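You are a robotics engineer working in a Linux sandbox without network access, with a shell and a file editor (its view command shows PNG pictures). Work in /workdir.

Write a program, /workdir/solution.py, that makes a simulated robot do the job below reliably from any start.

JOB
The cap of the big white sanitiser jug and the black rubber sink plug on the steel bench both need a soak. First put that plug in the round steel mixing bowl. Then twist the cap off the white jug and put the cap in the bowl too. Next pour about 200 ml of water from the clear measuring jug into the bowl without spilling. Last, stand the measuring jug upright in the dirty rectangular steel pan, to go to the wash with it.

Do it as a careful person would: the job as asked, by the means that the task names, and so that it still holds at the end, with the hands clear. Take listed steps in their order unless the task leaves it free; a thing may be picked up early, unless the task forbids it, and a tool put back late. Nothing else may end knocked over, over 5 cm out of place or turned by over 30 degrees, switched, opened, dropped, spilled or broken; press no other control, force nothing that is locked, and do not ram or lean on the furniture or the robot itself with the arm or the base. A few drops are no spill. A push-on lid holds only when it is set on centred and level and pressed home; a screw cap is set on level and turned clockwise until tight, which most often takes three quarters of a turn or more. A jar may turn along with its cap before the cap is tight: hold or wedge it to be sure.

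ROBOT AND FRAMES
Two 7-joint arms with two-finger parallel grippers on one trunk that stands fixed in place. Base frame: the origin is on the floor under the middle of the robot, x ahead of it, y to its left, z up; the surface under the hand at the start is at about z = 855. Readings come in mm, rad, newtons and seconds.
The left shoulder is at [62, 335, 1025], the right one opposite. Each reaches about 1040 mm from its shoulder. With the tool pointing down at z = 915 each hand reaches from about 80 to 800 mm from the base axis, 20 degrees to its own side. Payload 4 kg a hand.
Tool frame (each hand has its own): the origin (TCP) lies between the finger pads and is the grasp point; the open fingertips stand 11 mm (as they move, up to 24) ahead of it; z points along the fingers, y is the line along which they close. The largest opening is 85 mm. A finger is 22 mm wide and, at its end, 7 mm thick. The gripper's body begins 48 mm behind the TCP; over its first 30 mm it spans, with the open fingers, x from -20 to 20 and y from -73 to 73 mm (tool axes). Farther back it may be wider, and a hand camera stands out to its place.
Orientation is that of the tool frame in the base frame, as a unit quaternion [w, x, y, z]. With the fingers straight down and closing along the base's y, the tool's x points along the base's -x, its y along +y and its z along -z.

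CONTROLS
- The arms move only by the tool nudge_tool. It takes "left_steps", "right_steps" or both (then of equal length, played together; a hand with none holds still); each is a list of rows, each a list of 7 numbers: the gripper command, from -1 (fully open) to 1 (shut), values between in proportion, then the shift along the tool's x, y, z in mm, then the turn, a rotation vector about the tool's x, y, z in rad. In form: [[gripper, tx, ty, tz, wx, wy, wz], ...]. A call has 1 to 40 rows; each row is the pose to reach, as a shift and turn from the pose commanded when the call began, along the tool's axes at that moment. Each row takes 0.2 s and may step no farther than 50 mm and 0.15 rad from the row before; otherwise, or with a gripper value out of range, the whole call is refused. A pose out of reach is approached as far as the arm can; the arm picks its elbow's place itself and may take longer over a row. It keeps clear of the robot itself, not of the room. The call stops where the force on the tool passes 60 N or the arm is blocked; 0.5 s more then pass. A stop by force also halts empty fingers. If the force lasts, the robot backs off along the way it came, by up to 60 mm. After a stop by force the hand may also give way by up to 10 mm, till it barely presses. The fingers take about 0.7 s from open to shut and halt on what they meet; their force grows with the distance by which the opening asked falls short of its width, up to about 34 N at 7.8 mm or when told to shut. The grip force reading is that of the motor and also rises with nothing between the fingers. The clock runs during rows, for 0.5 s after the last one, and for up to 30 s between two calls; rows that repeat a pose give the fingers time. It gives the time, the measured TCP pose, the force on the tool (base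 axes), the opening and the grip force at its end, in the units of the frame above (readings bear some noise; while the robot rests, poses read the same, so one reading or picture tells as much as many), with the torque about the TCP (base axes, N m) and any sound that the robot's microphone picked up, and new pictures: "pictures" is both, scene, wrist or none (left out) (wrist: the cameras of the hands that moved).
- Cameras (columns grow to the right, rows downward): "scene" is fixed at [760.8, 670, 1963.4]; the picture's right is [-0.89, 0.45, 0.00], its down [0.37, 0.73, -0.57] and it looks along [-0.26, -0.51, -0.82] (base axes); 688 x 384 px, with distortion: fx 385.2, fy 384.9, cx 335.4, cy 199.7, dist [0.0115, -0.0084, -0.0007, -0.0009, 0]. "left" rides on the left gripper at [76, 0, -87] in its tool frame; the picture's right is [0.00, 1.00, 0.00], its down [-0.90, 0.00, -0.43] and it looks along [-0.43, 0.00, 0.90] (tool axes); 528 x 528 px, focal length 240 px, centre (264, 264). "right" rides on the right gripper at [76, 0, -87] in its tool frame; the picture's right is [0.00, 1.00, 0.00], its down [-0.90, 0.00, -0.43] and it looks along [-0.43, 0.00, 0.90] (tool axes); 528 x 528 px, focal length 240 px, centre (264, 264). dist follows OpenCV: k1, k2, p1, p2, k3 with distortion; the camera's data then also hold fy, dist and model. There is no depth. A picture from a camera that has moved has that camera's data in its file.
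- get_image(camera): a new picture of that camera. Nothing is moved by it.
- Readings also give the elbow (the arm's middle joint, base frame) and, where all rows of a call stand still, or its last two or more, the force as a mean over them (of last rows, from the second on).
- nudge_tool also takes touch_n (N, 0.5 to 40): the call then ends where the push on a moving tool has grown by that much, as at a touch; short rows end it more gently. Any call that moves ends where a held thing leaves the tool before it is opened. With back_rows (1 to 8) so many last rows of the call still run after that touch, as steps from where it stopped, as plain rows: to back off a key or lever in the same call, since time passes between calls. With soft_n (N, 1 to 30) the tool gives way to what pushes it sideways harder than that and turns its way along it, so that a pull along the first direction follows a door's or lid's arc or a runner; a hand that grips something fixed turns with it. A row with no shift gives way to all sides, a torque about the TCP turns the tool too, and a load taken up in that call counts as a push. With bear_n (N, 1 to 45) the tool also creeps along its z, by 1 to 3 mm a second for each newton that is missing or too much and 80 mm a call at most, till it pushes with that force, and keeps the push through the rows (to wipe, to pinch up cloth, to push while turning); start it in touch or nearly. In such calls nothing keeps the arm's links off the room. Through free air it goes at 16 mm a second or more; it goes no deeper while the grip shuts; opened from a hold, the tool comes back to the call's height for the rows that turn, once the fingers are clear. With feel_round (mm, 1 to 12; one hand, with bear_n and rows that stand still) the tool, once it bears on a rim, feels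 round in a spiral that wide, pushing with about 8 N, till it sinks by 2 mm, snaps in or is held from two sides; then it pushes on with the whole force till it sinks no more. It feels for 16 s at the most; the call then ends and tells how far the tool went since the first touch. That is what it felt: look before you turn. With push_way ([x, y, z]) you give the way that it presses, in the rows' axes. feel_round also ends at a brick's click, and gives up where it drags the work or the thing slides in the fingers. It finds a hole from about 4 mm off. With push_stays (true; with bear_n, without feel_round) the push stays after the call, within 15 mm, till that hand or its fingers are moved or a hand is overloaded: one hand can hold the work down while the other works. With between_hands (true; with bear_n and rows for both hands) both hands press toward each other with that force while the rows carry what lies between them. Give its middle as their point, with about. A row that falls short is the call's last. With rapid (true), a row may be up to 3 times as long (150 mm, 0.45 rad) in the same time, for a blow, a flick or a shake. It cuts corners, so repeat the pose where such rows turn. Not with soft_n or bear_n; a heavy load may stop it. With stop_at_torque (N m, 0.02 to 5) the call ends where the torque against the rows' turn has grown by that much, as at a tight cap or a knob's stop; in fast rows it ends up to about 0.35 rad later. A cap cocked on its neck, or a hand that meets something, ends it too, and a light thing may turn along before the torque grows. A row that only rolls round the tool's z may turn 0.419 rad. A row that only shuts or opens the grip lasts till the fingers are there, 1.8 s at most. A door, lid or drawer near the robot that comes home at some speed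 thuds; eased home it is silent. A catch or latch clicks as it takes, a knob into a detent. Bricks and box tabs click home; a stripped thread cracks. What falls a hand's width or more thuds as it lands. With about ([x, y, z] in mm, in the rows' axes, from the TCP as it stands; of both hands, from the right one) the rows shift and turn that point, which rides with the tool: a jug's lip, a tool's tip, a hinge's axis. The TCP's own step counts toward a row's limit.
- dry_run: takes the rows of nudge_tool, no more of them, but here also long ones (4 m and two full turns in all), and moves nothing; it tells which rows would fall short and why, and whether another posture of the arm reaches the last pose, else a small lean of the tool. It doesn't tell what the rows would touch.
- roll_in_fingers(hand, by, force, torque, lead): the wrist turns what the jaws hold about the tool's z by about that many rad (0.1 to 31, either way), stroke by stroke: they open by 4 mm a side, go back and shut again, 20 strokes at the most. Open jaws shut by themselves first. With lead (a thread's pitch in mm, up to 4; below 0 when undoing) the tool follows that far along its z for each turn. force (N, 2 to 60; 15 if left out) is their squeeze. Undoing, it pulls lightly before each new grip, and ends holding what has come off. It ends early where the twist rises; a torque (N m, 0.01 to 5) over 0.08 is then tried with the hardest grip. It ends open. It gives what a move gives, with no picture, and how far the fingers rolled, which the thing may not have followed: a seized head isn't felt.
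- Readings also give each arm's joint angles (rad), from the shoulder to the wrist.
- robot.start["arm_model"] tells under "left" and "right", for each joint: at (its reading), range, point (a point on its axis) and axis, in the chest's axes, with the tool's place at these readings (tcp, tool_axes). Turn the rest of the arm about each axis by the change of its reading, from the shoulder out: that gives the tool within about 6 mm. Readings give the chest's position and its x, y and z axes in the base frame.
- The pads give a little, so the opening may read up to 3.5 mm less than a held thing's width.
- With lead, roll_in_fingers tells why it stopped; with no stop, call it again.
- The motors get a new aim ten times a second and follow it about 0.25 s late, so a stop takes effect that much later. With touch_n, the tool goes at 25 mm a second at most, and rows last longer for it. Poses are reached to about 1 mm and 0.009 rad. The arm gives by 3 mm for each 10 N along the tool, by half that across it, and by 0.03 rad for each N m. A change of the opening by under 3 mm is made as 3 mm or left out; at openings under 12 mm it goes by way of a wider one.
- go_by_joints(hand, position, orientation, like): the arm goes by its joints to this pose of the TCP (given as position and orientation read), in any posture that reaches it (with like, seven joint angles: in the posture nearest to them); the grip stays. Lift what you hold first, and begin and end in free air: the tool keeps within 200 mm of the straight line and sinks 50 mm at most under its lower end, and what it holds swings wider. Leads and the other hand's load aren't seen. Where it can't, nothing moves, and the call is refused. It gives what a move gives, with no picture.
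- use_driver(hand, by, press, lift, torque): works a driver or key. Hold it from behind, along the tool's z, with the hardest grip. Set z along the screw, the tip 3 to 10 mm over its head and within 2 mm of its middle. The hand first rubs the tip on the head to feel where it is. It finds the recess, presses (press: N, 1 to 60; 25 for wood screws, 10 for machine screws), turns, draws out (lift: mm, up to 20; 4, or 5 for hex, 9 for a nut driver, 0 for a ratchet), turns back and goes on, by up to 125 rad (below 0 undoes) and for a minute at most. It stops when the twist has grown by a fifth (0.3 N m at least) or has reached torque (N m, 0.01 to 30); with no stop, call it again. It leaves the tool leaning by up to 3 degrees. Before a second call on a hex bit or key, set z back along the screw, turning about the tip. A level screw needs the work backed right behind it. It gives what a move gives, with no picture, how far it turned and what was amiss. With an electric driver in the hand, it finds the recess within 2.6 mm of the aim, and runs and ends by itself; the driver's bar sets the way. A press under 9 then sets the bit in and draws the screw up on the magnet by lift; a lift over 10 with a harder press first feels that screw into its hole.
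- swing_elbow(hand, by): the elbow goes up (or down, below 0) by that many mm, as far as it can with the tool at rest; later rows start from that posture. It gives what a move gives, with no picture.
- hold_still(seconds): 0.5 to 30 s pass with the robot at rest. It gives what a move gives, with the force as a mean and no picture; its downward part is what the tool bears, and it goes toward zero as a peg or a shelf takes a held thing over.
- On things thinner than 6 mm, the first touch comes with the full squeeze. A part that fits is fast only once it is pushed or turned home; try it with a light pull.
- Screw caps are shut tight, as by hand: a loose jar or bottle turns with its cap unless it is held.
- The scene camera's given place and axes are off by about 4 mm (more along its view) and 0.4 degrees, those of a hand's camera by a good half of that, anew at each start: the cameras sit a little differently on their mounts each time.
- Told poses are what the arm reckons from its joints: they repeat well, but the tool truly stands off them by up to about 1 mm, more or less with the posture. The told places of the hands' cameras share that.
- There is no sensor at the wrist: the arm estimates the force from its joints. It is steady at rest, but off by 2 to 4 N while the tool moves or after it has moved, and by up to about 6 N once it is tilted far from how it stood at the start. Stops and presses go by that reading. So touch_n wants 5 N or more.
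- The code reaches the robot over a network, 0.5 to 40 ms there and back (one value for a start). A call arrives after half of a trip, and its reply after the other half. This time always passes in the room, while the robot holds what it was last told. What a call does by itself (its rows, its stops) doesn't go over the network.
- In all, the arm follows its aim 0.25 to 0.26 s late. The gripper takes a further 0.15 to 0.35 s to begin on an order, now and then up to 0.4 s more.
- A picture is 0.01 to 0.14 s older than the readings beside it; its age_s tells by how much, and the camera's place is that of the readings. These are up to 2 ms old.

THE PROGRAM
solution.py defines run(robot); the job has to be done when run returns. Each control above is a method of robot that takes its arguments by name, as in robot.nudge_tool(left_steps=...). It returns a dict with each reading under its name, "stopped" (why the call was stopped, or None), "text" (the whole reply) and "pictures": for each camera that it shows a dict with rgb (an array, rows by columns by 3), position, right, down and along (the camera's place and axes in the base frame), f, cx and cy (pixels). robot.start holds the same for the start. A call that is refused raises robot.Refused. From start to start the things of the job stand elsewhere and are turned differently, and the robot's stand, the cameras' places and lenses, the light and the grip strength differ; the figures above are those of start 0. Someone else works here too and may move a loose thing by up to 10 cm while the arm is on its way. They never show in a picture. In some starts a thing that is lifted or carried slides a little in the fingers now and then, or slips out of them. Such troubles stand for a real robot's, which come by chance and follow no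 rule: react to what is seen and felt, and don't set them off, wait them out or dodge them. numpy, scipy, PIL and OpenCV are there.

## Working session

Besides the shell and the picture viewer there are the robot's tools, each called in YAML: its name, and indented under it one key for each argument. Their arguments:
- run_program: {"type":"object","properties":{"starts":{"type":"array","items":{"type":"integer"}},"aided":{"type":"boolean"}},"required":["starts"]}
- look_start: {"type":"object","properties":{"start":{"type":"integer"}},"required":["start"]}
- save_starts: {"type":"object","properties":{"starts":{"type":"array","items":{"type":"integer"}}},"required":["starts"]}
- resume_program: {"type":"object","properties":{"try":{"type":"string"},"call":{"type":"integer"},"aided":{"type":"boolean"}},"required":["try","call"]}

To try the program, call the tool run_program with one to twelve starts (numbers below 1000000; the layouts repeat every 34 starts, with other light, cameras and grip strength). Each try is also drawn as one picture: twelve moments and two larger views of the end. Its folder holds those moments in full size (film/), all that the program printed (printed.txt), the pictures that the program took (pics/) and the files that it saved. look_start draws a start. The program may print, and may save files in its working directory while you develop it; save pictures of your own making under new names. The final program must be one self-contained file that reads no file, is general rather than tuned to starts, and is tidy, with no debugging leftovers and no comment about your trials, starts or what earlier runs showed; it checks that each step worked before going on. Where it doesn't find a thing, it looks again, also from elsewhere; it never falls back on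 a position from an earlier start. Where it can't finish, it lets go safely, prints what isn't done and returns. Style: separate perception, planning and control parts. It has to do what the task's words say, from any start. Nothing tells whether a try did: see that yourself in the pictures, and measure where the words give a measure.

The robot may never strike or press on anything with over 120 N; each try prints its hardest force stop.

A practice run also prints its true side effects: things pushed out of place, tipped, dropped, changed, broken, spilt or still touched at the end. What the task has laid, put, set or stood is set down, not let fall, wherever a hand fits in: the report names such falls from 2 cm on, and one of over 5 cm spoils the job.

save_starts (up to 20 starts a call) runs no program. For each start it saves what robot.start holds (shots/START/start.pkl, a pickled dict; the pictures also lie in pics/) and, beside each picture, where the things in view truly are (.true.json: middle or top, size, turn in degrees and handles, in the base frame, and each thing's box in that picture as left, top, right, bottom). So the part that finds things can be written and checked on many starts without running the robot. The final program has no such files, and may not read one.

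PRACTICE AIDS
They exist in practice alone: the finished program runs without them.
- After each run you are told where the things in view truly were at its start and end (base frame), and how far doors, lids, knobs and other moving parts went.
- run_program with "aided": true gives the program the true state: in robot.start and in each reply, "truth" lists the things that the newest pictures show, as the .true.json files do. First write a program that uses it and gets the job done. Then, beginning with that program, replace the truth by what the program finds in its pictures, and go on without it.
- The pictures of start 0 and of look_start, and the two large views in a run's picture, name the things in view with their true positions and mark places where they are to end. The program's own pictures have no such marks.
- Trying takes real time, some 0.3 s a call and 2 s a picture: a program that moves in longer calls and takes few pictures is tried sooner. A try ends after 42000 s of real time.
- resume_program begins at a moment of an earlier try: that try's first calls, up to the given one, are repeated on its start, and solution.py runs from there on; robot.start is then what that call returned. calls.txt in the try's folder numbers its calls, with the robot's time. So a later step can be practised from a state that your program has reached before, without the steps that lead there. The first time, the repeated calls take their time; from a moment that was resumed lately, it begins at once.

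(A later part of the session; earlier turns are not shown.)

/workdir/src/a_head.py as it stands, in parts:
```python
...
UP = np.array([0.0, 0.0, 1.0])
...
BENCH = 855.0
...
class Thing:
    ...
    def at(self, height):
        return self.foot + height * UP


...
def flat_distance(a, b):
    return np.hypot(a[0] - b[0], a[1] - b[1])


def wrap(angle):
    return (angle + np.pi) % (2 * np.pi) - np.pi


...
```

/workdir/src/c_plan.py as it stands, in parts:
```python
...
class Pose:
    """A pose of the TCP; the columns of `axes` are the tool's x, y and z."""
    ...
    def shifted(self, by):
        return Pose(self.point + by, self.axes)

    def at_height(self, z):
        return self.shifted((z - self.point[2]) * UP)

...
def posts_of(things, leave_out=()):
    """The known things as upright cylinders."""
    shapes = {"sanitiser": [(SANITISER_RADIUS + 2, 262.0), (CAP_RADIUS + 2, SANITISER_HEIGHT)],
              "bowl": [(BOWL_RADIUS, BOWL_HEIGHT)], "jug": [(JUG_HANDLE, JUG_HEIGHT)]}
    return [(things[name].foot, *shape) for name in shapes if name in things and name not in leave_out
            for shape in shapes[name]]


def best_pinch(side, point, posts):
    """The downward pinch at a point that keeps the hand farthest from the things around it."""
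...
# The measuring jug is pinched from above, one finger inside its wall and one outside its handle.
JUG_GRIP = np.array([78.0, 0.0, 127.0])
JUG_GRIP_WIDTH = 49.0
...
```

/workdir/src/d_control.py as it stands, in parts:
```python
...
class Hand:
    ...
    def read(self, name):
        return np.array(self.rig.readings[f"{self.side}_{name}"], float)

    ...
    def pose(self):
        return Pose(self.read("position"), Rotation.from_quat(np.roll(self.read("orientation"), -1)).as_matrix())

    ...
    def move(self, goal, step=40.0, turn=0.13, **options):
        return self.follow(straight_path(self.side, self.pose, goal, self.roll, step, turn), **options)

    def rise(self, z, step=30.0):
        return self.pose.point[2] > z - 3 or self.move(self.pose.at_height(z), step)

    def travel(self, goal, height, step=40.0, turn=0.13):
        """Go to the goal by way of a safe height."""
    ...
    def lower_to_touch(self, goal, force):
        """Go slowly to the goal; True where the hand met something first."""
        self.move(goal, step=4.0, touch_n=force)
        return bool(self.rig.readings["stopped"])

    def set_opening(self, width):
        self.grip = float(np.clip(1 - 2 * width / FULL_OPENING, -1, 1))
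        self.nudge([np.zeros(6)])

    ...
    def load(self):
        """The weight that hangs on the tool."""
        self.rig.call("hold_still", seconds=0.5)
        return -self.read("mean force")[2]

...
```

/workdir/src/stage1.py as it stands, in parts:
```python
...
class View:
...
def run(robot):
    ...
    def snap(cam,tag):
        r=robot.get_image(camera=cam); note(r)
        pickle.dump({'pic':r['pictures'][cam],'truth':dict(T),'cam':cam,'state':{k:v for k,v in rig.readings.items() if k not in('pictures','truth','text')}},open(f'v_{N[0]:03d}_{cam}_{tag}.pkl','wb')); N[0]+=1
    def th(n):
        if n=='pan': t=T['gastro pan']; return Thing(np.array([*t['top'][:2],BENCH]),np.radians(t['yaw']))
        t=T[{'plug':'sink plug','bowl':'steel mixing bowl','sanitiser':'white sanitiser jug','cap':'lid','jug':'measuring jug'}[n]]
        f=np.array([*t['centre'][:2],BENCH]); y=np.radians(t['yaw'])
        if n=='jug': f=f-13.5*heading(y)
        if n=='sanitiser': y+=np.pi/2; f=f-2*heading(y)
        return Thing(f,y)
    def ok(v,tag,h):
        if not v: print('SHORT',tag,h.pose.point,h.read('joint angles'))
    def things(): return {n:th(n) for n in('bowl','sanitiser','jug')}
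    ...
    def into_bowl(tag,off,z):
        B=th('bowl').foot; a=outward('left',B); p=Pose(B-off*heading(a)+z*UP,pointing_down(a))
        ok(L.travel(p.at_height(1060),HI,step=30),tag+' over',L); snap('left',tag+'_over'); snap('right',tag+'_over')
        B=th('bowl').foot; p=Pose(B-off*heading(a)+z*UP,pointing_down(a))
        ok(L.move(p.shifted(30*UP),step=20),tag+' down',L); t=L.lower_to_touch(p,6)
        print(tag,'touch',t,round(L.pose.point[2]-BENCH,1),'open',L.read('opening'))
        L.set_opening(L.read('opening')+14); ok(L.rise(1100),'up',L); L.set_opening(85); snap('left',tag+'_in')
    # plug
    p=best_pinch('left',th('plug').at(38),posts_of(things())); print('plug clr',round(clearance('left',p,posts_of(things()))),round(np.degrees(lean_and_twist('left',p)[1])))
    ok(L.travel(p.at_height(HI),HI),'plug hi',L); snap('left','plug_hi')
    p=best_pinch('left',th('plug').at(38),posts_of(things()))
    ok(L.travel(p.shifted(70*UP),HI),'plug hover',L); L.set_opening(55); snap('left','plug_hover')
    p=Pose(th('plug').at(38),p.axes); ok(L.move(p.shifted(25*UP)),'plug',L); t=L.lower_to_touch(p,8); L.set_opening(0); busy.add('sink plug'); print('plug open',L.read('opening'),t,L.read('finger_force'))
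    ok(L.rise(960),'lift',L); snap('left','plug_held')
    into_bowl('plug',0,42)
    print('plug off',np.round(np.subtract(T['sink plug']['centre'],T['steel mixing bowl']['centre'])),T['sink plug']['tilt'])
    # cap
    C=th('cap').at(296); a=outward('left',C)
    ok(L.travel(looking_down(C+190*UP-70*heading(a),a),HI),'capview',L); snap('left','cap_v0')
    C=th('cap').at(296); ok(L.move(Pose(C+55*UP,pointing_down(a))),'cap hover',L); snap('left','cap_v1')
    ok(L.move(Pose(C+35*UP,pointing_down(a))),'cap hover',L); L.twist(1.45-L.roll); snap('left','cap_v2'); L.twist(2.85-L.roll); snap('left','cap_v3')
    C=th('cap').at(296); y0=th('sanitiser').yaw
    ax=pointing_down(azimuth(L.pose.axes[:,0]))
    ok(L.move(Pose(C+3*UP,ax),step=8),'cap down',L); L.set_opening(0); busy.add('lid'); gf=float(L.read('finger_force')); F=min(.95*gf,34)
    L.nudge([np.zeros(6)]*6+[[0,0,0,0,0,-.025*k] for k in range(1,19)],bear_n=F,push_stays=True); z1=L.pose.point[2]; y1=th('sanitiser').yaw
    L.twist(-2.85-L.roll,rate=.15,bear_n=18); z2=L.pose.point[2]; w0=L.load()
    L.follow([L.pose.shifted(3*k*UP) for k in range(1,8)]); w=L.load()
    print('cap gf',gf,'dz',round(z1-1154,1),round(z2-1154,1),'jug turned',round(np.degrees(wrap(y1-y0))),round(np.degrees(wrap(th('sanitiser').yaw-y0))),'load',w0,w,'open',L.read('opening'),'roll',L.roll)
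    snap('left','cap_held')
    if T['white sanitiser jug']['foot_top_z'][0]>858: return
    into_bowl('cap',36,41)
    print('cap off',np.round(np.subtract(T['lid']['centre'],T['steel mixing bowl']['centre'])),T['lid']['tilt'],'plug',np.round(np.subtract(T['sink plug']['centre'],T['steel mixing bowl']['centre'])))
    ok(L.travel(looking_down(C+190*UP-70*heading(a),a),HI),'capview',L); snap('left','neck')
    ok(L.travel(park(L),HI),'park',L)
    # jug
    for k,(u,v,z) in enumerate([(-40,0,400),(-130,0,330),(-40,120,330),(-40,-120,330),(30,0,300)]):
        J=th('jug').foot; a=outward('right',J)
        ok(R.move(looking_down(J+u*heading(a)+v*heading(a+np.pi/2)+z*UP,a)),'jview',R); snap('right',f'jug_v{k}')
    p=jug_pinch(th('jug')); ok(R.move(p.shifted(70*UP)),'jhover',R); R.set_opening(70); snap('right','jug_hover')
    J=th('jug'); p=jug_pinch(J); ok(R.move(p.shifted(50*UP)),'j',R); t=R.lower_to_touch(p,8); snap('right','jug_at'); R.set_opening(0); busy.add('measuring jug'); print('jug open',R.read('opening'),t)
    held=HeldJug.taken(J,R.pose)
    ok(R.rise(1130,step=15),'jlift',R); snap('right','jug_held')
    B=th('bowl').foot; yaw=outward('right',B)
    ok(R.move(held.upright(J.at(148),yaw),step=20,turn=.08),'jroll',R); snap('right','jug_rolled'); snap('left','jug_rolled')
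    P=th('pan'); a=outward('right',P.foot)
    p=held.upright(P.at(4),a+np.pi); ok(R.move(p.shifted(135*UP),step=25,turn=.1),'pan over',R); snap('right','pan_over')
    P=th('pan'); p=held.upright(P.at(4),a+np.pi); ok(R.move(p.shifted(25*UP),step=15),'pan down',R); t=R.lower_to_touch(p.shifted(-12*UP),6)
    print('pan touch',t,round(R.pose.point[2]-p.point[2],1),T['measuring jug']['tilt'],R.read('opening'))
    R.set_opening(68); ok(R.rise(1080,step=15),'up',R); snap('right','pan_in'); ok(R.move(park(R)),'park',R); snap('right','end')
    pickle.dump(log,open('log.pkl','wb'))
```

View /workdir/view/m1.png

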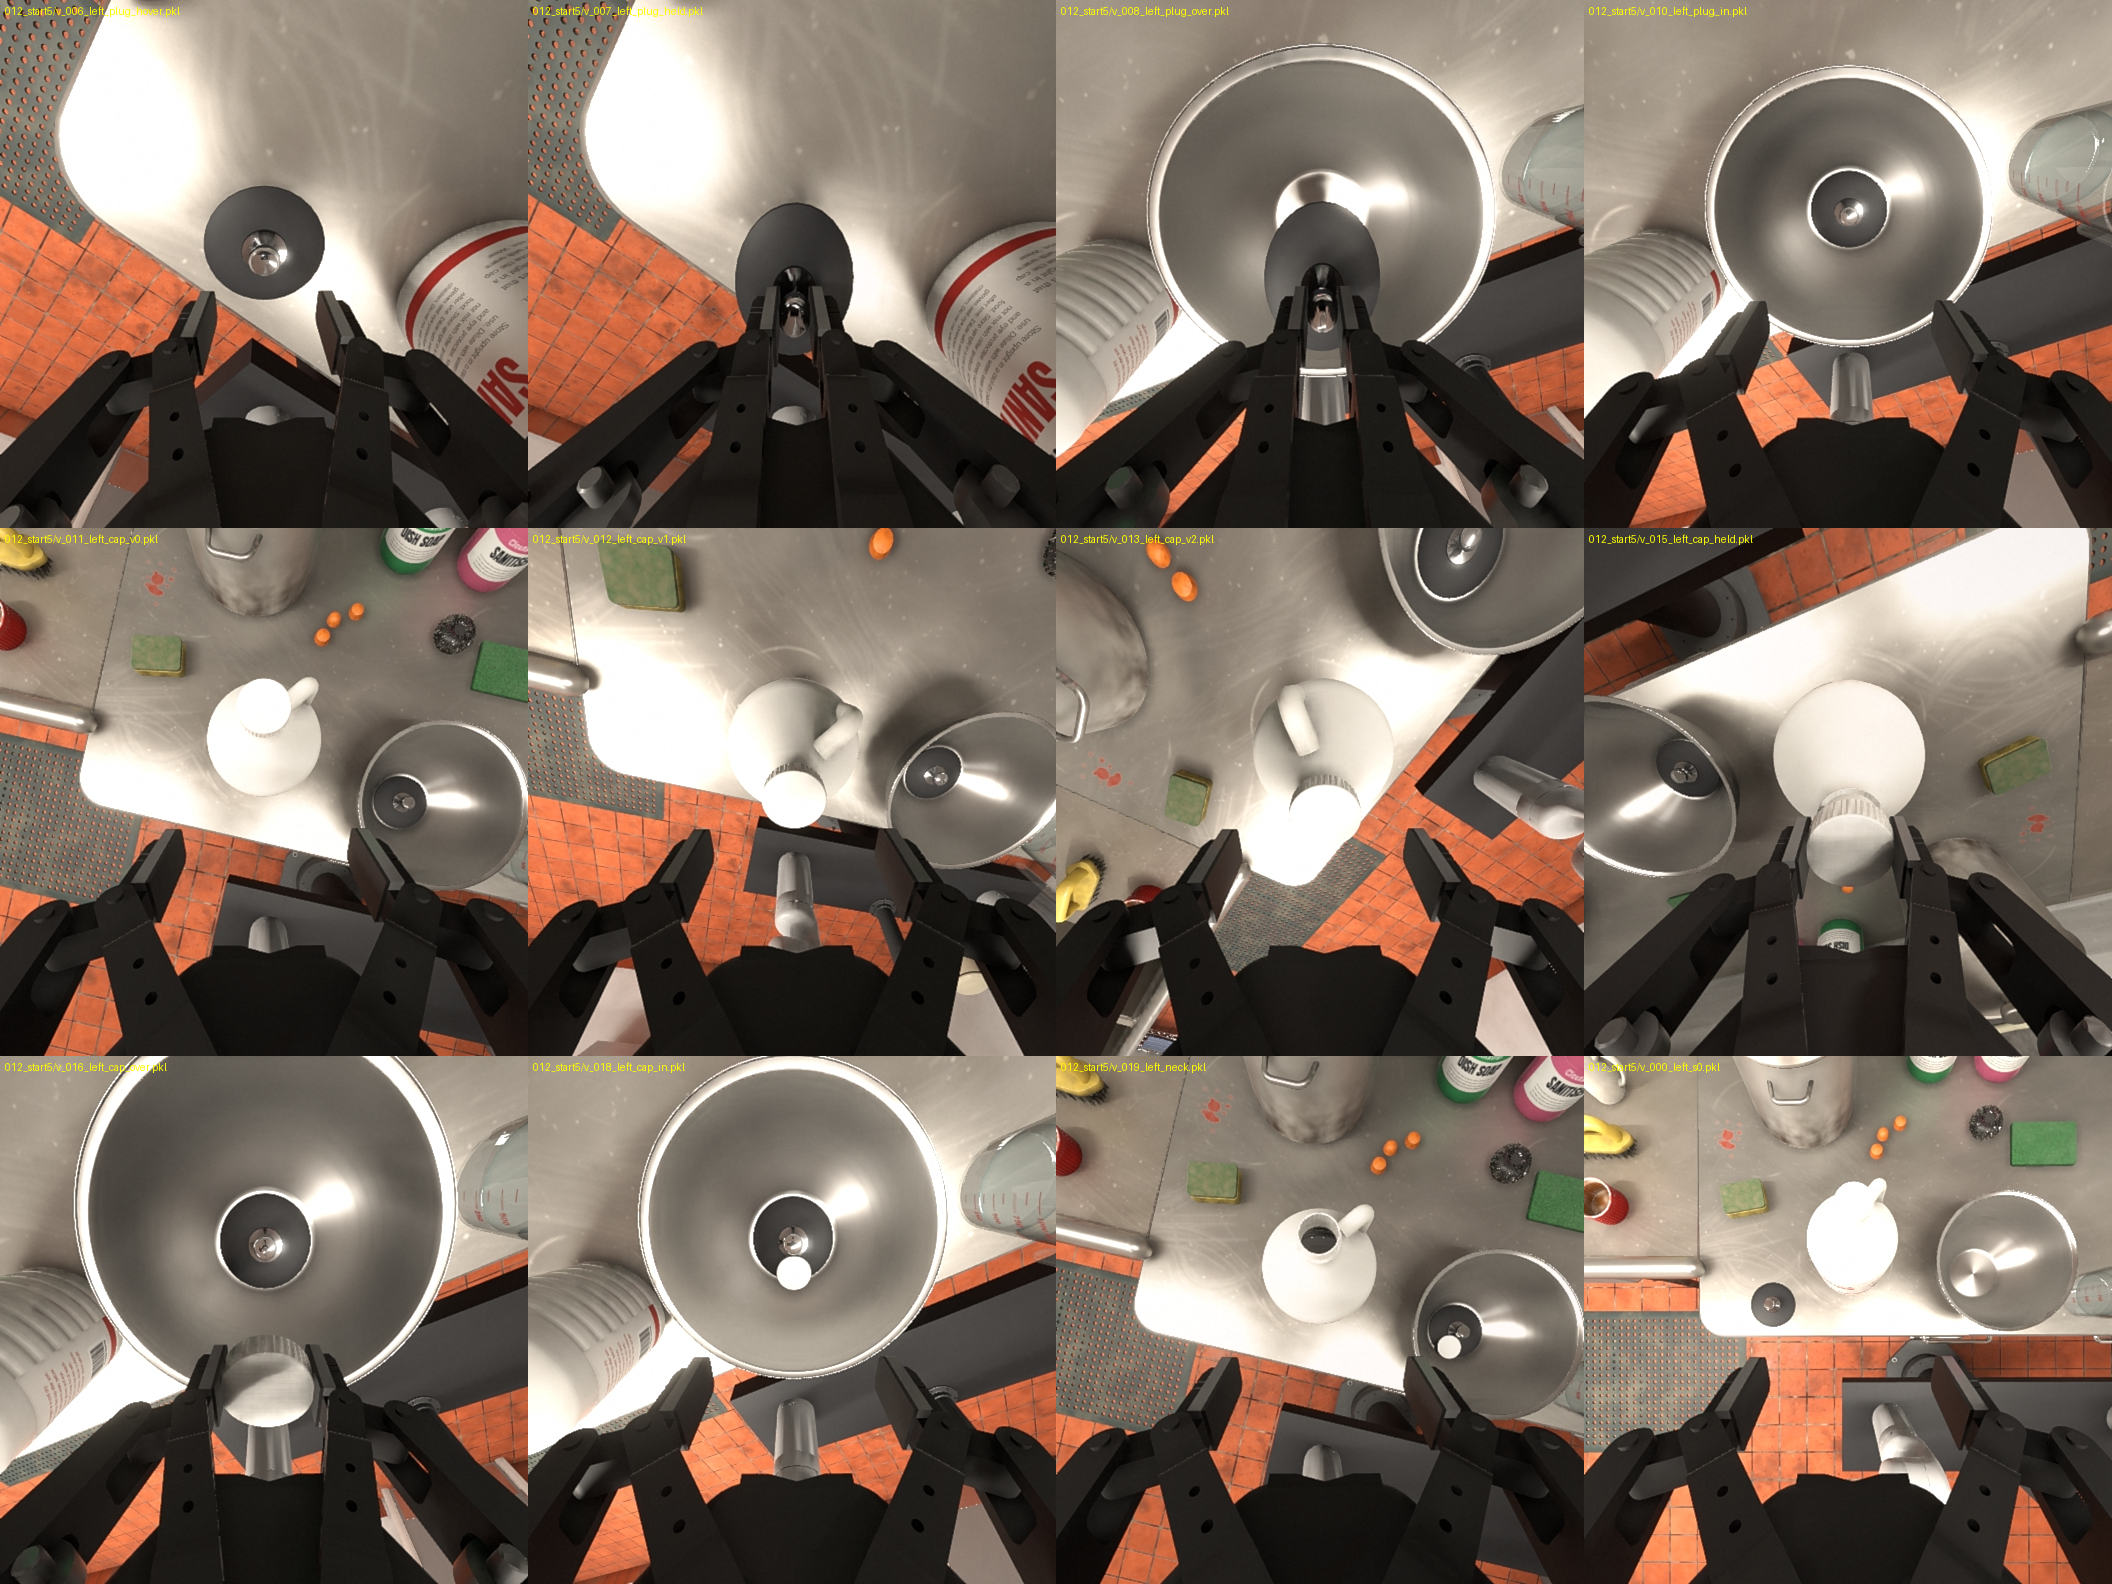

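```bash
cd /workdir; cat > dev/crop.py <<'E'
import sys,pickle,cv2,numpy as np
out=sys.argv[1]; cols=int(sys.argv[2]); x0,y0,x1,y1=map(int,sys.argv[3].split(',')); s=float(sys.argv[4]); ims=[]
for f in sys.argv[5:]:
    im=pickle.load(open(f,'rb'))['pic']['rgb'][y0:y1,x0:x1]; im=cv2.resize(im,None,fx=s,fy=s,interpolation=cv2.INTER_CUBIC)
    cv2.putText(im,f.replace('runs/','').replace('_start','s').replace('.pkl','').replace('right_','').replace('left_',''),(3,12),0,.4,(255,255,0)); ims.append(im)
while len(ims)%cols: ims.append(ims[0]*0)
cv2.imwrite(out,np.vstack([np.hstack(ims[i:i+cols]) for i in range(0,len(ims),cols)])[...,::-1])
E
python dev/crop.py view/m1.png 4 130,0,400,230 1.5 runs/012_start*/v_*jug_v1.pkl; python dev/crop.py view/m2.png 3 0,130,330,430 1.6 runs/011_start{0,4}/v_*jug_{pre,pour,after}.pkl
```

```text
(no output)
```

View /workdir/view/m1.png

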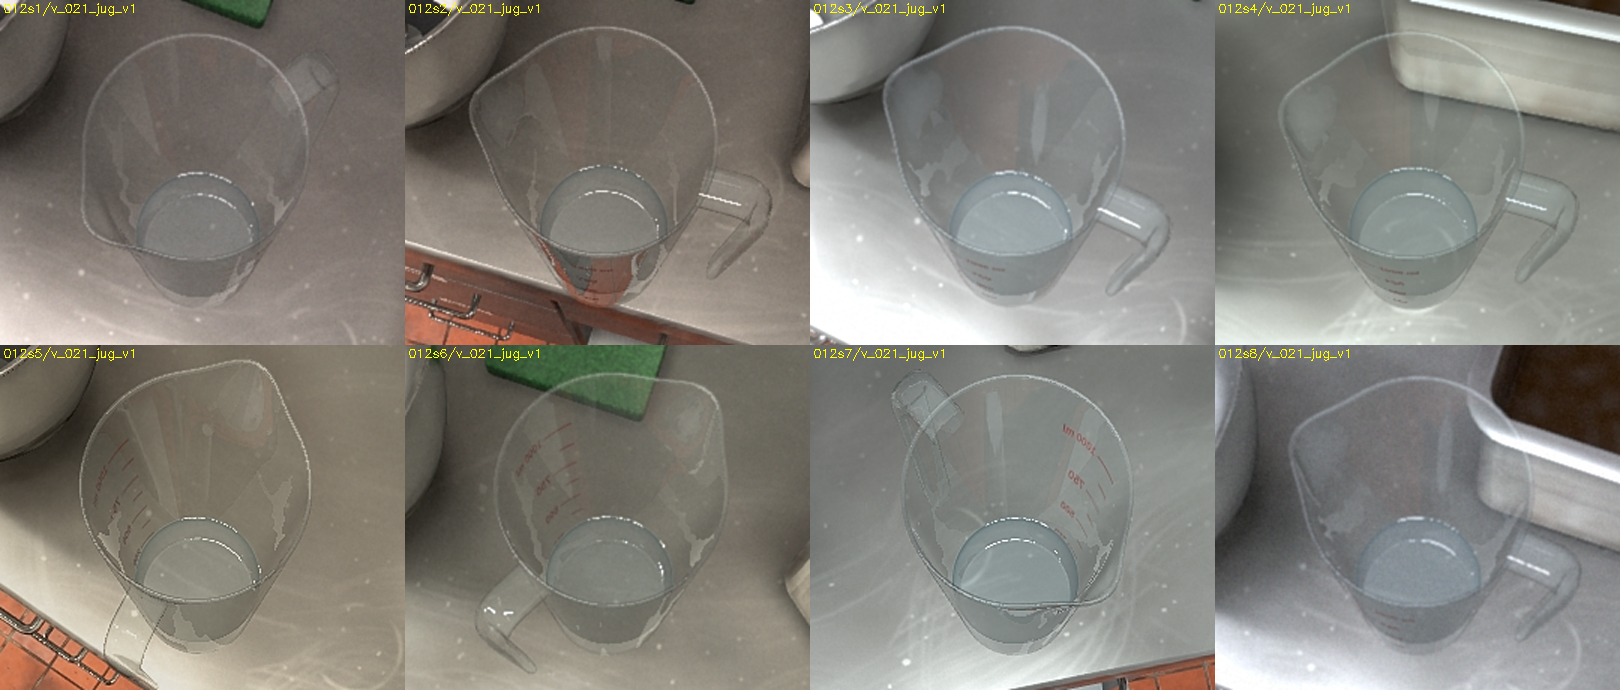

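View /workdir/view/m2.png

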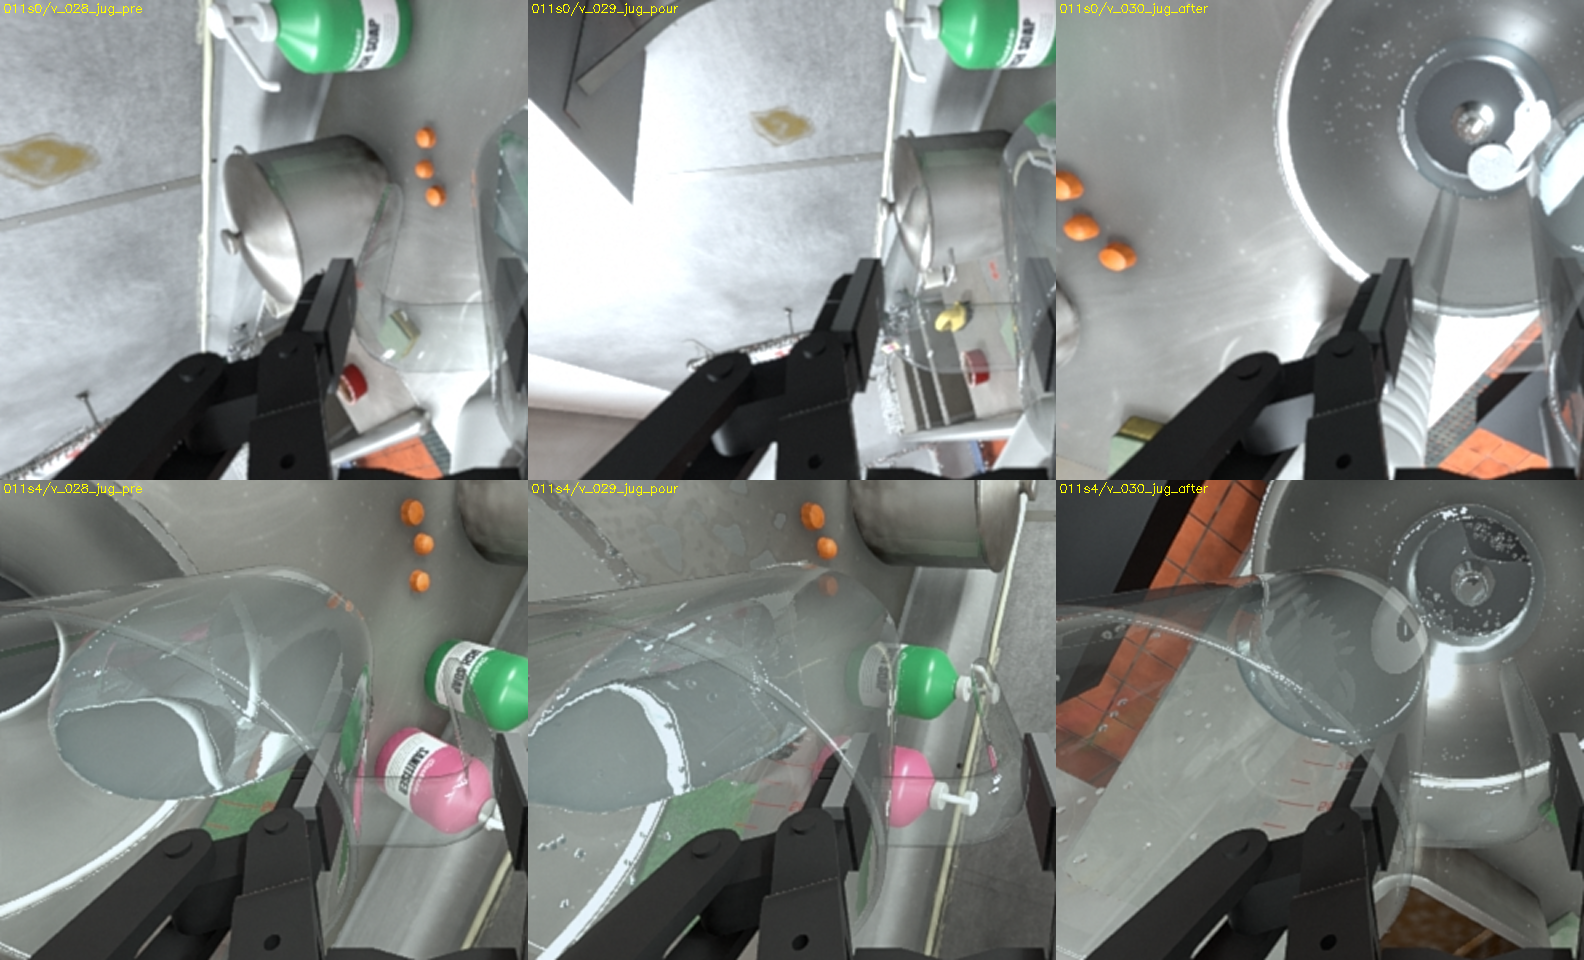

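```bash
cd /workdir; python - <<'E'
s=open('src/stage1.py').read()
old=s[s.index("    p=best_pinch('left',th('plug').at(38),posts_of(things())); print"):s.index("    into_bowl('plug',0,42)")]
new='''    for attempt in range(3):
        p=best_pinch('left',th('plug').at(38),posts_of(things()))
        ok(L.travel(p.at_height(HI),HI),'plug hi',L); snap('left','plug_hi')
        p=best_pinch('left',th('plug').at(38),posts_of(things()))
        ok(L.travel(p.shifted(70*UP),HI),'plug hover',L); L.set_opening(55); snap('left','plug_hover')
        p=Pose(th('plug').at(38),p.axes); ok(L.move(p.shifted(25*UP)),'plug',L); t=L.lower_to_touch(p,8); snap('left','plug_at')
        if flat_distance(th('plug').foot,p.point)>5: print('plug gone'); L.rise(1000); continue
        L.set_opening(0); busy.add('sink plug')
        ok(L.rise(960),'lift',L); snap('left','plug_held')
        if L.read('opening')>8: break
        print('plug lost',T['sink plug']); L.set_opening(85)
'''
s=s.replace(old,new)
s=s.replace("""        print(tag,'touch',t,round(L.pose.point[2]-BENCH,1),'open',L.read('opening'))\n""","""        if t: print(tag,'touch',round(L.pose.point[2]-BENCH,1),'open',L.read('opening'))\n""")
s=s.replace("""snap('right',tag+'_over')\n""","""snap('right',tag+'_over'); t=T['sink plug' if tag=='plug' else 'lid']; print(tag,np.round(L.pose.axes.T@(t['centre']-L.pose.point)),t['tilt'],L.read('opening'))\n""")
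s=s.replace("""    print('plug off',np.round(np.subtract(T['sink plug']['centre'],T['steel mixing bowl']['centre'])),T['sink plug']['tilt'])\n""","")
s=s.replace("""ok(L.move(Pose(C+3*UP,ax),step=8),'cap down',L); L.set""","""ok(L.move(Pose(C+3*UP,ax),step=8),'cap down',L); snap('left','cap_at'); L.set""")
s=s.replace("""    print('cap gf',gf,'dz',round(z1-1154,1),round(z2-1154,1),'jug turned',round(np.degrees(wrap(y1-y0))),round(np.degrees(wrap(th('sanitiser').yaw-y0))),'load',w0,w,'open',L.read('opening'),'roll',L.roll)""","""    print('gf',gf,'turned',round(np.degrees(wrap(th('sanitiser').yaw-y0))),'load',w)""")
s=s.replace("""    print('cap off',np.round(np.subtract(T['lid']['centre'],T['steel mixing bowl']['centre'])),T['lid']['tilt'],'plug',np.round(np.subtract(T['sink plug']['centre'],T['steel mixing bowl']['centre'])))\n""","")
s=s.replace("[(-40,0,400),(-130,0,330),(-40,120,330),(-40,-120,330),(30,0,300)]","[(-40,0,400),(-130,0,330),(-70,120,330),(-70,-120,330)]")
s=s.replace("""t=R.lower_to_touch(p,8); snap('right','jug_at'); R.set_opening(0); busy.add('measuring jug'); print('jug open',R.read('opening'),t)""","""t=R.lower_to_touch(p,8); snap('right','jug_at'); R.set_opening(0); busy.add('measuring jug'); snap('right','jug_shut'); print('jug',R.read('opening'),t)""")
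s=s.replace("ok(R.move(p.shifted(70*UP)),'jhover',R)","ok(R.move(p.shifted(80*UP)),'jhover',R)").replace("ok(R.move(p.shifted(50*UP)),'j',R)","ok(R.move(p.shifted(60*UP)),'j',R)")
s=s.replace("ok(R.move(p.shifted(25*UP),step=15),'pan down',R)","ok(R.move(p.shifted(35*UP),step=15),'pan down',R)")
open('src/stage1.py','w').write(s)
s=open('src/c_plan.py').read().replace("JUG_GRIP = np.array([78.0, 0.0, 127.0])","JUG_GRIP = np.array([77.0, 0.0, 116.0])"); open('src/c_plan.py','w').write(s)
E
cat src/a_head.py src/c_plan.py src/d_control.py src/stage1.py > solution.py; python -c "import solution"
```

```text
(no output)
```

run_program:
  starts: [9,10,11,12,13,14,15,16,17,18,19,20]
  aided: true

```text
start 9: the program ran to its end; ended at 153 s after 100 calls; force stops 0; side effects: none; picture: runs/013_start9/film.png
truly, at the start (base frame, mm): sink plug middle [436.0, 585.0, 871.0], turned -6.0 degrees; steel mixing bowl middle [444.0, 145.0, 917.0], turned 161.0 degrees; white sanitiser jug middle [480.0, 416.0, 1001.0], turned 72.0 degrees; lid middle [482.0, 415.0, 1143.0], turned 72.0 degrees; measuring jug middle [349.0, -146.0, 927.0], turned -140.0 degrees; gastro pan top [651.0, -335.0, 859.0], turned 90.0 degrees; steam pan middle [651.0, -335.0, 905.0], turned 90.0 degrees
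truly, at the end (base frame, mm): sink plug middle [444.0, 145.0, 875.0], turned -111.0 degrees; steel mixing bowl middle [444.0, 145.0, 917.0], turned 161.0 degrees; white sanitiser jug middle [480.0, 416.0, 1001.0], turned 72.0 degrees; lid middle [411.0, 162.0, 874.0], turned -157.0 degrees; measuring jug middle [634.0, -336.0, 931.0], turned 180.0 degrees; gastro pan top [651.0, -335.0, 859.0], turned 90.0 degrees
truly, parts that move: dish soap pump slides from 0 (shut) to 20 (open) mm: -0 at the start, -0 to -0 on the way, -0 at the end; sanitiser pump slides from 0 (shut) to 20 (open) mm: -0 at the start, -0 to -0 on the way, -0 at the end; utensil drawer slides from 0 (shut) to 400 (open) mm: 0 at the start, 0 to 0 on the way, 0 at the end
plug [-1.  0. 22.] 0 16.8
gf 38.6 turned 0 load -1.37
cap [-0. -0. 10.] 0 44.1
jug 49.1 False
pan touch True 2.4 1 48.8

start 10: the program ran to its end; ended at 152 s after 99 calls; force stops 0; side effects: none; picture: runs/013_start10/film.png
truly, at the start (base frame, mm): sink plug middle [437.0, 534.0, 871.0], turned 99.0 degrees; steel mixing bowl middle [520.0, -30.0, 917.0], turned -90.0 degrees; white sanitiser jug middle [461.0, 213.0, 1001.0], turned 108.0 degrees; lid middle [463.0, 214.0, 1143.0], turned 108.0 degrees; measuring jug middle [400.0, -265.0, 927.0], turned -90.0 degrees; gastro pan top [624.0, -492.0, 859.0], turned 97.0 degrees
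truly, at the end (base frame, mm): sink plug middle [520.0, -30.0, 875.0], turned 32.0 degrees; steel mixing bowl middle [520.0, -30.0, 917.0], turned -90.0 degrees; white sanitiser jug middle [461.0, 213.0, 1001.0], turned 109.0 degrees; lid middle [491.0, -7.0, 874.0], turned -104.0 degrees; measuring jug middle [608.0, -489.0, 931.0], turned 164.0 degrees; gastro pan top [624.0, -492.0, 859.0], turned 97.0 degrees
truly, parts that move: utensil drawer slides from 0 (shut) to 400 (open) mm: 0 at the start, 0 to 0 on the way, 0 at the end; towel drawer slides from 0 (shut) to 400 (open) mm: 0 at the start, 0 to 0 on the way, 0 at the end; cutlery drawer slides from 0 (shut) to 400 (open) mm: 0 at the start, 0 to 0 on the way, 0 at the end
plug [ 0.  0. 21.] 0 18.0
gf 26.6 turned 1 load -2.34
cap [-1.  1. 10.] 0 44.4
jug 49.1 False
pan touch True 0.5 0 48.8

start 11: the program ran to its end; ended at 150 s after 98 calls; force stops 0; side effects: none; picture: runs/013_start11/film.png
truly, at the start (base frame, mm): sink plug middle [544.0, 488.0, 871.0], turned -109.0 degrees; steel mixing bowl middle [527.0, -26.0, 917.0], turned 179.0 degrees; white sanitiser jug middle [478.0, 287.0, 1001.0], turned 155.0 degrees; lid middle [479.0, 289.0, 1143.0], turned 155.0 degrees; measuring jug middle [443.0, -283.0, 927.0], turned 133.0 degrees; gastro pan top [710.0, -508.0, 859.0], turned -90.0 degrees
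truly, at the end (base frame, mm): sink plug middle [528.0, -26.0, 875.0], turned -164.0 degrees; steel mixing bowl middle [527.0, -26.0, 917.0], turned 179.0 degrees; white sanitiser jug middle [478.0, 287.0, 1001.0], turned 155.0 degrees; lid middle [500.0, -3.0, 874.0], turned -73.0 degrees; measuring jug middle [695.0, -503.0, 931.0], turned 165.0 degrees
truly, parts that move: utensil drawer slides from 0 (shut) to 400 (open) mm: 0 at the start, 0 to 0 on the way, 0 at the end; cutlery drawer slides from 0 (shut) to 400 (open) mm: 0 at the start, 0 to 0 on the way, 0 at the end; towel drawer slides from 0 (shut) to 400 (open) mm: 0 at the start, 0 to 0 on the way, 0 at the end; dial turns from 0 (shut) to 355 (open) degrees: 0 at the start, 0 to 0 on the way, 0 at the end
plug [ 0.  0. 22.] 0 17.2
gf 31.5 turned 0 load -0.27
cap [ 1. -1. 10.] 0 44.0
jug 49.6 False
pan touch True 0.9 0 48.8

start 12: the program ran to its end; ended at 157 s after 99 calls; force stops 0; side effects: none; picture: runs/013_start12/film.png
truly, at the start (base frame, mm): sink plug middle [338.0, 674.0, 871.0], turned -160.0 degrees; steel mixing bowl middle [410.0, 159.0, 917.0], turned -88.0 degrees; white sanitiser jug middle [360.0, 476.0, 1001.0], turned 96.0 degrees; lid middle [362.0, 476.0, 1143.0], turned 96.0 degrees; measuring jug middle [519.0, -83.0, 927.0], turned -18.0 degrees; gastro pan top [609.0, -397.0, 859.0], turned 158.0 degrees; steam pan middle [609.0, -397.0, 905.0], turned 158.0 degrees
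truly, at the end (base frame, mm): sink plug middle [410.0, 159.0, 875.0], turned 122.0 degrees; steel mixing bowl middle [410.0, 159.0, 917.0], turned -88.0 degrees; white sanitiser jug middle [360.0, 476.0, 1001.0], turned 96.0 degrees; lid middle [378.0, 175.0, 874.0], turned -157.0 degrees; measuring jug middle [594.0, -397.0, 931.0], turned 173.0 degrees; gastro pan top [609.0, -397.0, 859.0], turned 158.0 degrees
truly, parts that move: utensil drawer slides from 0 (shut) to 400 (open) mm: 0 at the start, 0 to 0 on the way, 0 at the end; dish soap pump slides from 0 (shut) to 20 (open) mm: -0 at the start, -0 to -0 on the way, -0 at the end
plug [-1.  0. 23.] 0 17.2
gf 44.4 turned 0 load 1.45
cap [ 1. -0. 11.] 0 44.0
jug 49.2 False
pan touch True 0.1 0 48.8

start 13: the program ran to its end; ended at 162 s after 100 calls; force stops 0; side effects: none; picture: runs/013_start13/film.png
truly, at the start (base frame, mm): sink plug middle [392.0, 657.0, 871.0], turned 90.0 degrees; steel mixing bowl middle [472.0, 104.0, 917.0], turned -8.0 degrees; white sanitiser jug middle [452.0, 364.0, 1001.0], turned 57.0 degrees; lid middle [454.0, 363.0, 1143.0], turned 57.0 degrees; measuring jug middle [562.0, -195.0, 927.0], turned -128.0 degrees; gastro pan top [642.0, -512.0, 859.0], turned 161.0 degrees
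truly, at the end (base frame, mm): sink plug middle [472.0, 104.0, 875.0], turned 16.0 degrees; steel mixing bowl middle [472.0, 104.0, 917.0], turned -8.0 degrees; white sanitiser jug middle [452.0, 364.0, 1001.0], turned 57.0 degrees; lid middle [441.0, 123.0, 874.0], turned -176.0 degrees; measuring jug middle [627.0, -507.0, 931.0], turned 163.0 degrees; gastro pan top [642.0, -512.0, 859.0], turned 161.0 degrees
truly, parts that move: utensil drawer slides from 0 (shut) to 400 (open) mm: 0 at the start, 0 to 0 on the way, 0 at the end; towel drawer slides from 0 (shut) to 400 (open) mm: 0 at the start, 0 to 0 on the way, 0 at the end; dial turns from 0 (shut) to 355 (open) degrees: 0 at the start, 0 to 0 on the way, 0 at the end
plug [ 0. -0. 21.] 0 16.8
gf 35.8 turned 0 load 2.13
cap [-0. -1. 10.] 0 43.9
jug 49.2 False
pan touch True 1.1 1 48.8

start 14: the program ran to its end; ended at 154 s after 100 calls; force stops 0; side effects: none; picture: runs/013_start14/film.png
truly, at the start (base frame, mm): sink plug middle [398.0, 550.0, 871.0], turned 66.0 degrees; steel mixing bowl middle [532.0, 74.0, 917.0], turned 76.0 degrees; white sanitiser jug middle [462.0, 350.0, 1001.0], turned 11.0 degrees; lid middle [462.0, 348.0, 1143.0], turned 11.0 degrees; measuring jug middle [390.0, -228.0, 927.0], turned -138.0 degrees; gastro pan top [634.0, -519.0, 859.0], turned 7.0 degrees; steam pan middle [634.0, -519.0, 905.0], turned 7.0 degrees
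truly, at the end (base frame, mm): sink plug middle [531.0, 73.0, 875.0], turned 4.0 degrees; steel mixing bowl middle [532.0, 74.0, 917.0], turned 76.0 degrees; white sanitiser jug middle [461.0, 349.0, 1001.0], turned 13.0 degrees; lid middle [500.0, 91.0, 874.0], turned 146.0 degrees; measuring jug middle [619.0, -515.0, 931.0], turned 162.0 degrees
truly, parts that move: dish soap pump slides from 0 (shut) to 20 (open) mm: -0 at the start, -0 to -0 on the way, -0 at the end; utensil drawer slides from 0 (shut) to 400 (open) mm: 0 at the start, 0 to 0 on the way, 0 at the end; towel drawer slides from 0 (shut) to 400 (open) mm: 0 at the start, 0 to 0 on the way, 0 at the end; cutlery drawer slides from 0 (shut) to 400 (open) mm: 0 at the start, 0 to 0 on the way, 0 at the end
plug [-1.  1. 22.] 0 17.9
gf 27.0 turned 2 load 0.69
cap [ 0.  0. 10.] 0 43.9
jug 49.1 False
pan touch True 0.1 0 48.9

start 15: the program ran to its end; ended at 153 s after 98 calls; force stops 0; side effects: none; picture: runs/013_start15/film.png
truly, at the start (base frame, mm): sink plug middle [455.0, 660.0, 871.0], turned -167.0 degrees; steel mixing bowl middle [580.0, 96.0, 917.0], turned -90.0 degrees; white sanitiser jug middle [596.0, 335.0, 1001.0], turned 98.0 degrees; lid middle [598.0, 335.0, 1143.0], turned 98.0 degrees; measuring jug middle [366.0, 26.0, 927.0], turned 97.0 degrees; gastro pan top [677.0, -479.0, 859.0], turned -106.0 degrees; steam pan middle [677.0, -479.0, 905.0], turned -106.0 degrees
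truly, at the end (base frame, mm): sink plug middle [579.0, 96.0, 875.0], turned 129.0 degrees; steel mixing bowl middle [580.0, 96.0, 917.0], turned -90.0 degrees; white sanitiser jug middle [596.0, 335.0, 1001.0], turned 99.0 degrees; lid middle [548.0, 111.0, 874.0], turned -119.0 degrees; measuring jug middle [663.0, -474.0, 931.0], turned 167.0 degrees; gastro pan top [677.0, -479.0, 859.0], turned -106.0 degrees
truly, parts that move: sanitiser pump slides from 0 (shut) to 20 (open) mm: -0 at the start, -0 to -0 on the way, -0 at the end; dish soap pump slides from 0 (shut) to 20 (open) mm: -0 at the start, -0 to -0 on the way, -0 at the end; utensil drawer slides from 0 (shut) to 400 (open) mm: 0 at the start, 0 to 0 on the way, 0 at the end; towel drawer slides from 0 (shut) to 400 (open) mm: 0 at the start, 0 to 0 on the way, 0 at the end; dial turns from 0 (shut) to 355 (open) degrees: 0 at the start, 0 to 0 on the way, 0 at the end; cutlery drawer slides from 0 (shut) to 400 (open) mm: 0 at the start, 0 to 0 on the way, 0 at the end
plug [-1.  0. 21.] 0 17.3
gf 35.4 turned 1 load -0.41
cap [ 1. -0. 10.] 0 43.9
cap touch 50.3 open 43.9
jug 49.3 False
pan touch True 1.0 0 49.0

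start 16: the program ran to its end; ended at 154 s after 108 calls; force stops 0; side effects: none; picture: runs/013_start16/film.png
truly, at the start (base frame, mm): sink plug middle [471.0, 576.0, 871.0], turned -109.0 degrees; steel mixing bowl middle [404.0, -29.0, 917.0], turned -173.0 degrees; white sanitiser jug middle [469.0, 224.0, 1001.0], turned 86.0 degrees; lid middle [471.0, 224.0, 1143.0], turned 86.0 degrees; measuring jug middle [413.0, -283.0, 927.0], turned 176.0 degrees; gastro pan top [445.0, -512.0, 859.0], turned -1.0 degrees
truly, at the end (base frame, mm): sink plug middle [405.0, -30.0, 875.0], turned 170.0 degrees; steel mixing bowl middle [404.0, -29.0, 917.0], turned -173.0 degrees; white sanitiser jug middle [469.0, 224.0, 1001.0], turned 86.0 degrees; lid middle [379.0, -3.0, 874.0], turned -134.0 degrees; measuring jug middle [431.0, -505.0, 931.0], turned 156.0 degrees; gastro pan top [445.0, -512.0, 859.0], turned -1.0 degrees; steam pan middle [445.0, -512.0, 905.0], turned -1.0 degrees
truly, parts that move: utensil drawer slides from 0 (shut) to 400 (open) mm: 0 at the start, 0 to 0 on the way, 0 at the end; towel drawer slides from 0 (shut) to 400 (open) mm: 0 at the start, 0 to 0 on the way, 0 at the end; cutlery drawer slides from 0 (shut) to 400 (open) mm: 0 at the start, 0 to 0 on the way, 0 at the end
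MOVED sink plug [471.0, 576.0, 871.0] [417.0, 570.0, 871.0] -109.0 -109.0 before pic 7
MOVED sink plug [417.0, 570.0, 871.0] [399.0, 568.0, 871.0] -109.0 -109.0 before pic 7
plug gone
plug [ 0.  0. 22.] 0 17.1
gf 35.5 turned 0 load 1.06
cap [-0.  1. 11.] 0 44.5
jug 49.8 False
pan touch True 2.4 1 48.6

start 17: the program ran to its end; ended at 149 s after 98 calls; force stops 0; side effects: none; picture: runs/013_start17/film.png
truly, at the start (base frame, mm): sink plug middle [554.0, 536.0, 871.0], turned 66.0 degrees; steel mixing bowl middle [427.0, 43.0, 917.0], turned -4.0 degrees; white sanitiser jug middle [362.0, 333.0, 1001.0], turned 133.0 degrees; lid middle [364.0, 335.0, 1143.0], turned 133.0 degrees; measuring jug middle [377.0, -174.0, 927.0], turned -178.0 degrees; gastro pan top [523.0, -457.0, 859.0], turned 79.0 degrees
truly, at the end (base frame, mm): sink plug middle [427.0, 43.0, 875.0], turned 4.0 degrees; steel mixing bowl middle [427.0, 43.0, 917.0], turned -4.0 degrees; white sanitiser jug middle [362.0, 331.0, 1001.0], turned 137.0 degrees; lid middle [399.0, 65.0, 874.0], turned -87.0 degrees; measuring jug middle [509.0, -453.0, 931.0], turned 166.0 degrees; gastro pan top [523.0, -457.0, 859.0], turned 79.0 degrees
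truly, parts that move: dish soap pump slides from 0 (shut) to 20 (open) mm: -0 at the start, -0 to -0 on the way, -0 at the end; utensil drawer slides from 0 (shut) to 400 (open) mm: 0 at the start, 0 to 0 on the way, 0 at the end; cutlery drawer slides from 0 (shut) to 400 (open) mm: 0 at the start, 0 to 0 on the way, 0 at the end
plug [ 0. -0. 22.] 1 16.3
gf 41.4 turned 4 load -1.0
cap [-1.  0. 11.] 0 43.6
jug 49.2 False
pan touch True 0.0 0 48.8

start 18: the program ran to its end; ended at 148 s after 99 calls; force stops 0; side effects: none; picture: runs/013_start18/film.png
truly, at the start (base frame, mm): sink plug middle [405.0, 659.0, 871.0], turned 30.0 degrees; steel mixing bowl middle [473.0, 131.0, 917.0], turned 100.0 degrees; white sanitiser jug middle [486.0, 439.0, 1001.0], turned -21.0 degrees; lid middle [485.0, 437.0, 1143.0], turned -21.0 degrees; measuring jug middle [378.0, -178.0, 927.0], turned 15.0 degrees; gastro pan top [630.0, -432.0, 859.0], turned -90.0 degrees; steam pan middle [630.0, -432.0, 905.0], turned -90.0 degrees
truly, at the end (base frame, mm): sink plug middle [474.0, 132.0, 875.0], turned -39.0 degrees; steel mixing bowl middle [473.0, 131.0, 917.0], turned 100.0 degrees; white sanitiser jug middle [486.0, 439.0, 1001.0], turned -21.0 degrees; lid middle [442.0, 147.0, 874.0], turned 104.0 degrees; measuring jug middle [610.0, -428.0, 931.0], turned 170.0 degrees; gastro pan top [630.0, -432.0, 859.0], turned -90.0 degrees
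truly, parts that move: utensil drawer slides from 0 (shut) to 400 (open) mm: 0 at the start, 0 to 0 on the way, 0 at the end; towel drawer slides from 0 (shut) to 400 (open) mm: 0 at the start, 0 to 0 on the way, 0 at the end; cutlery drawer slides from 0 (shut) to 400 (open) mm: 0 at the start, 0 to 0 on the way, 0 at the end; dial turns from 0 (shut) to 355 (open) degrees: 0 at the start, 0 to 0 on the way, 0 at the end
plug [ 0. -0. 21.] 0 17.2
gf 28.9 turned 0 load 1.29
cap [ 0. -0.  0.] 0 43.5
jug 49.6 False
pan touch True 17.4 4 48.4

start 19: the program ran to its end; ended at 152 s after 98 calls; force stops 0; side effects: none; picture: runs/013_start19/film.png
truly, at the start (base frame, mm): sink plug middle [355.0, 665.0, 871.0], turned 3.0 degrees; steel mixing bowl middle [519.0, 107.0, 917.0], turned -17.0 degrees; white sanitiser jug middle [475.0, 405.0, 1001.0], turned -116.0 degrees; lid middle [473.0, 406.0, 1143.0], turned -116.0 degrees; measuring jug middle [521.0, -188.0, 927.0], turned 150.0 degrees; gastro pan top [594.0, -521.0, 859.0], turned 7.0 degrees; steam pan middle [594.0, -521.0, 905.0], turned 7.0 degrees
truly, at the end (base frame, mm): sink plug middle [518.0, 107.0, 875.0], turned -72.0 degrees; steel mixing bowl middle [519.0, 107.0, 917.0], turned -17.0 degrees; white sanitiser jug middle [475.0, 405.0, 1001.0], turned -116.0 degrees; lid middle [486.0, 123.0, 874.0], turned 10.0 degrees; measuring jug middle [580.0, -516.0, 931.0], turned 161.0 degrees
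truly, parts that move: dish soap pump slides from 0 (shut) to 20 (open) mm: -0 at the start, -0 to -0 on the way, -0 at the end; utensil drawer slides from 0 (shut) to 400 (open) mm: 0 at the start, 0 to 0 on the way, 0 at the end; towel drawer slides from 0 (shut) to 400 (open) mm: 0 at the start, 0 to 0 on the way, 0 at the end
plug [ 0.  0. 21.] 0 17.1
gf 25.5 turned 0 load 2.14
cap [-0. -0. 10.] 0 44.3
jug 49.6 False
pan touch True 0.9 0 48.7

start 20: the program ran to its end; ended at 151 s after 98 calls; force stops 0; side effects: none; picture: runs/013_start20/film.png
truly, at the start (base frame, mm): sink plug middle [364.0, 674.0, 871.0], turned 167.0 degrees; steel mixing bowl middle [530.0, 103.0, 917.0], turned -90.0 degrees; white sanitiser jug middle [376.0, 362.0, 1001.0], turned -38.0 degrees; lid middle [375.0, 360.0, 1143.0], turned -38.0 degrees; measuring jug middle [461.0, -138.0, 927.0], turned 159.0 degrees; gastro pan top [579.0, -447.0, 859.0], turned 59.0 degrees; steam pan middle [579.0, -447.0, 905.0], turned 59.0 degrees
truly, at the end (base frame, mm): sink plug middle [530.0, 103.0, 875.0], turned 85.0 degrees; steel mixing bowl middle [530.0, 103.0, 917.0], turned -90.0 degrees; white sanitiser jug middle [376.0, 362.0, 1001.0], turned -38.0 degrees; lid middle [497.0, 120.0, 874.0], turned 92.0 degrees; measuring jug middle [564.0, -444.0, 931.0], turned 168.0 degrees; gastro pan top [579.0, -447.0, 859.0], turned 59.0 degrees
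truly, parts that move: sanitiser pump slides from 0 (shut) to 20 (open) mm: -0 at the start, -0 to -0 on the way, -0 at the end; dish soap pump slides from 0 (shut) to 20 (open) mm: -0 at the start, -0 to -0 on the way, -0 at the end; utensil drawer slides from 0 (shut) to 400 (open) mm: 0 at the start, 0 to 0 on the way, 0 at the end; cutlery drawer slides from 0 (shut) to 400 (open) mm: 0 at the start, 0 to 0 on the way, 0 at the end
plug [ 0.  0. 23.] 0 17.7
plug touch 43.2 open 17.7
gf 31.1 turned 0 load 1.88
cap [-0. -0. 10.] 0 44.4
jug 49.3 False
pan touch True 1.0 1 48.7
```

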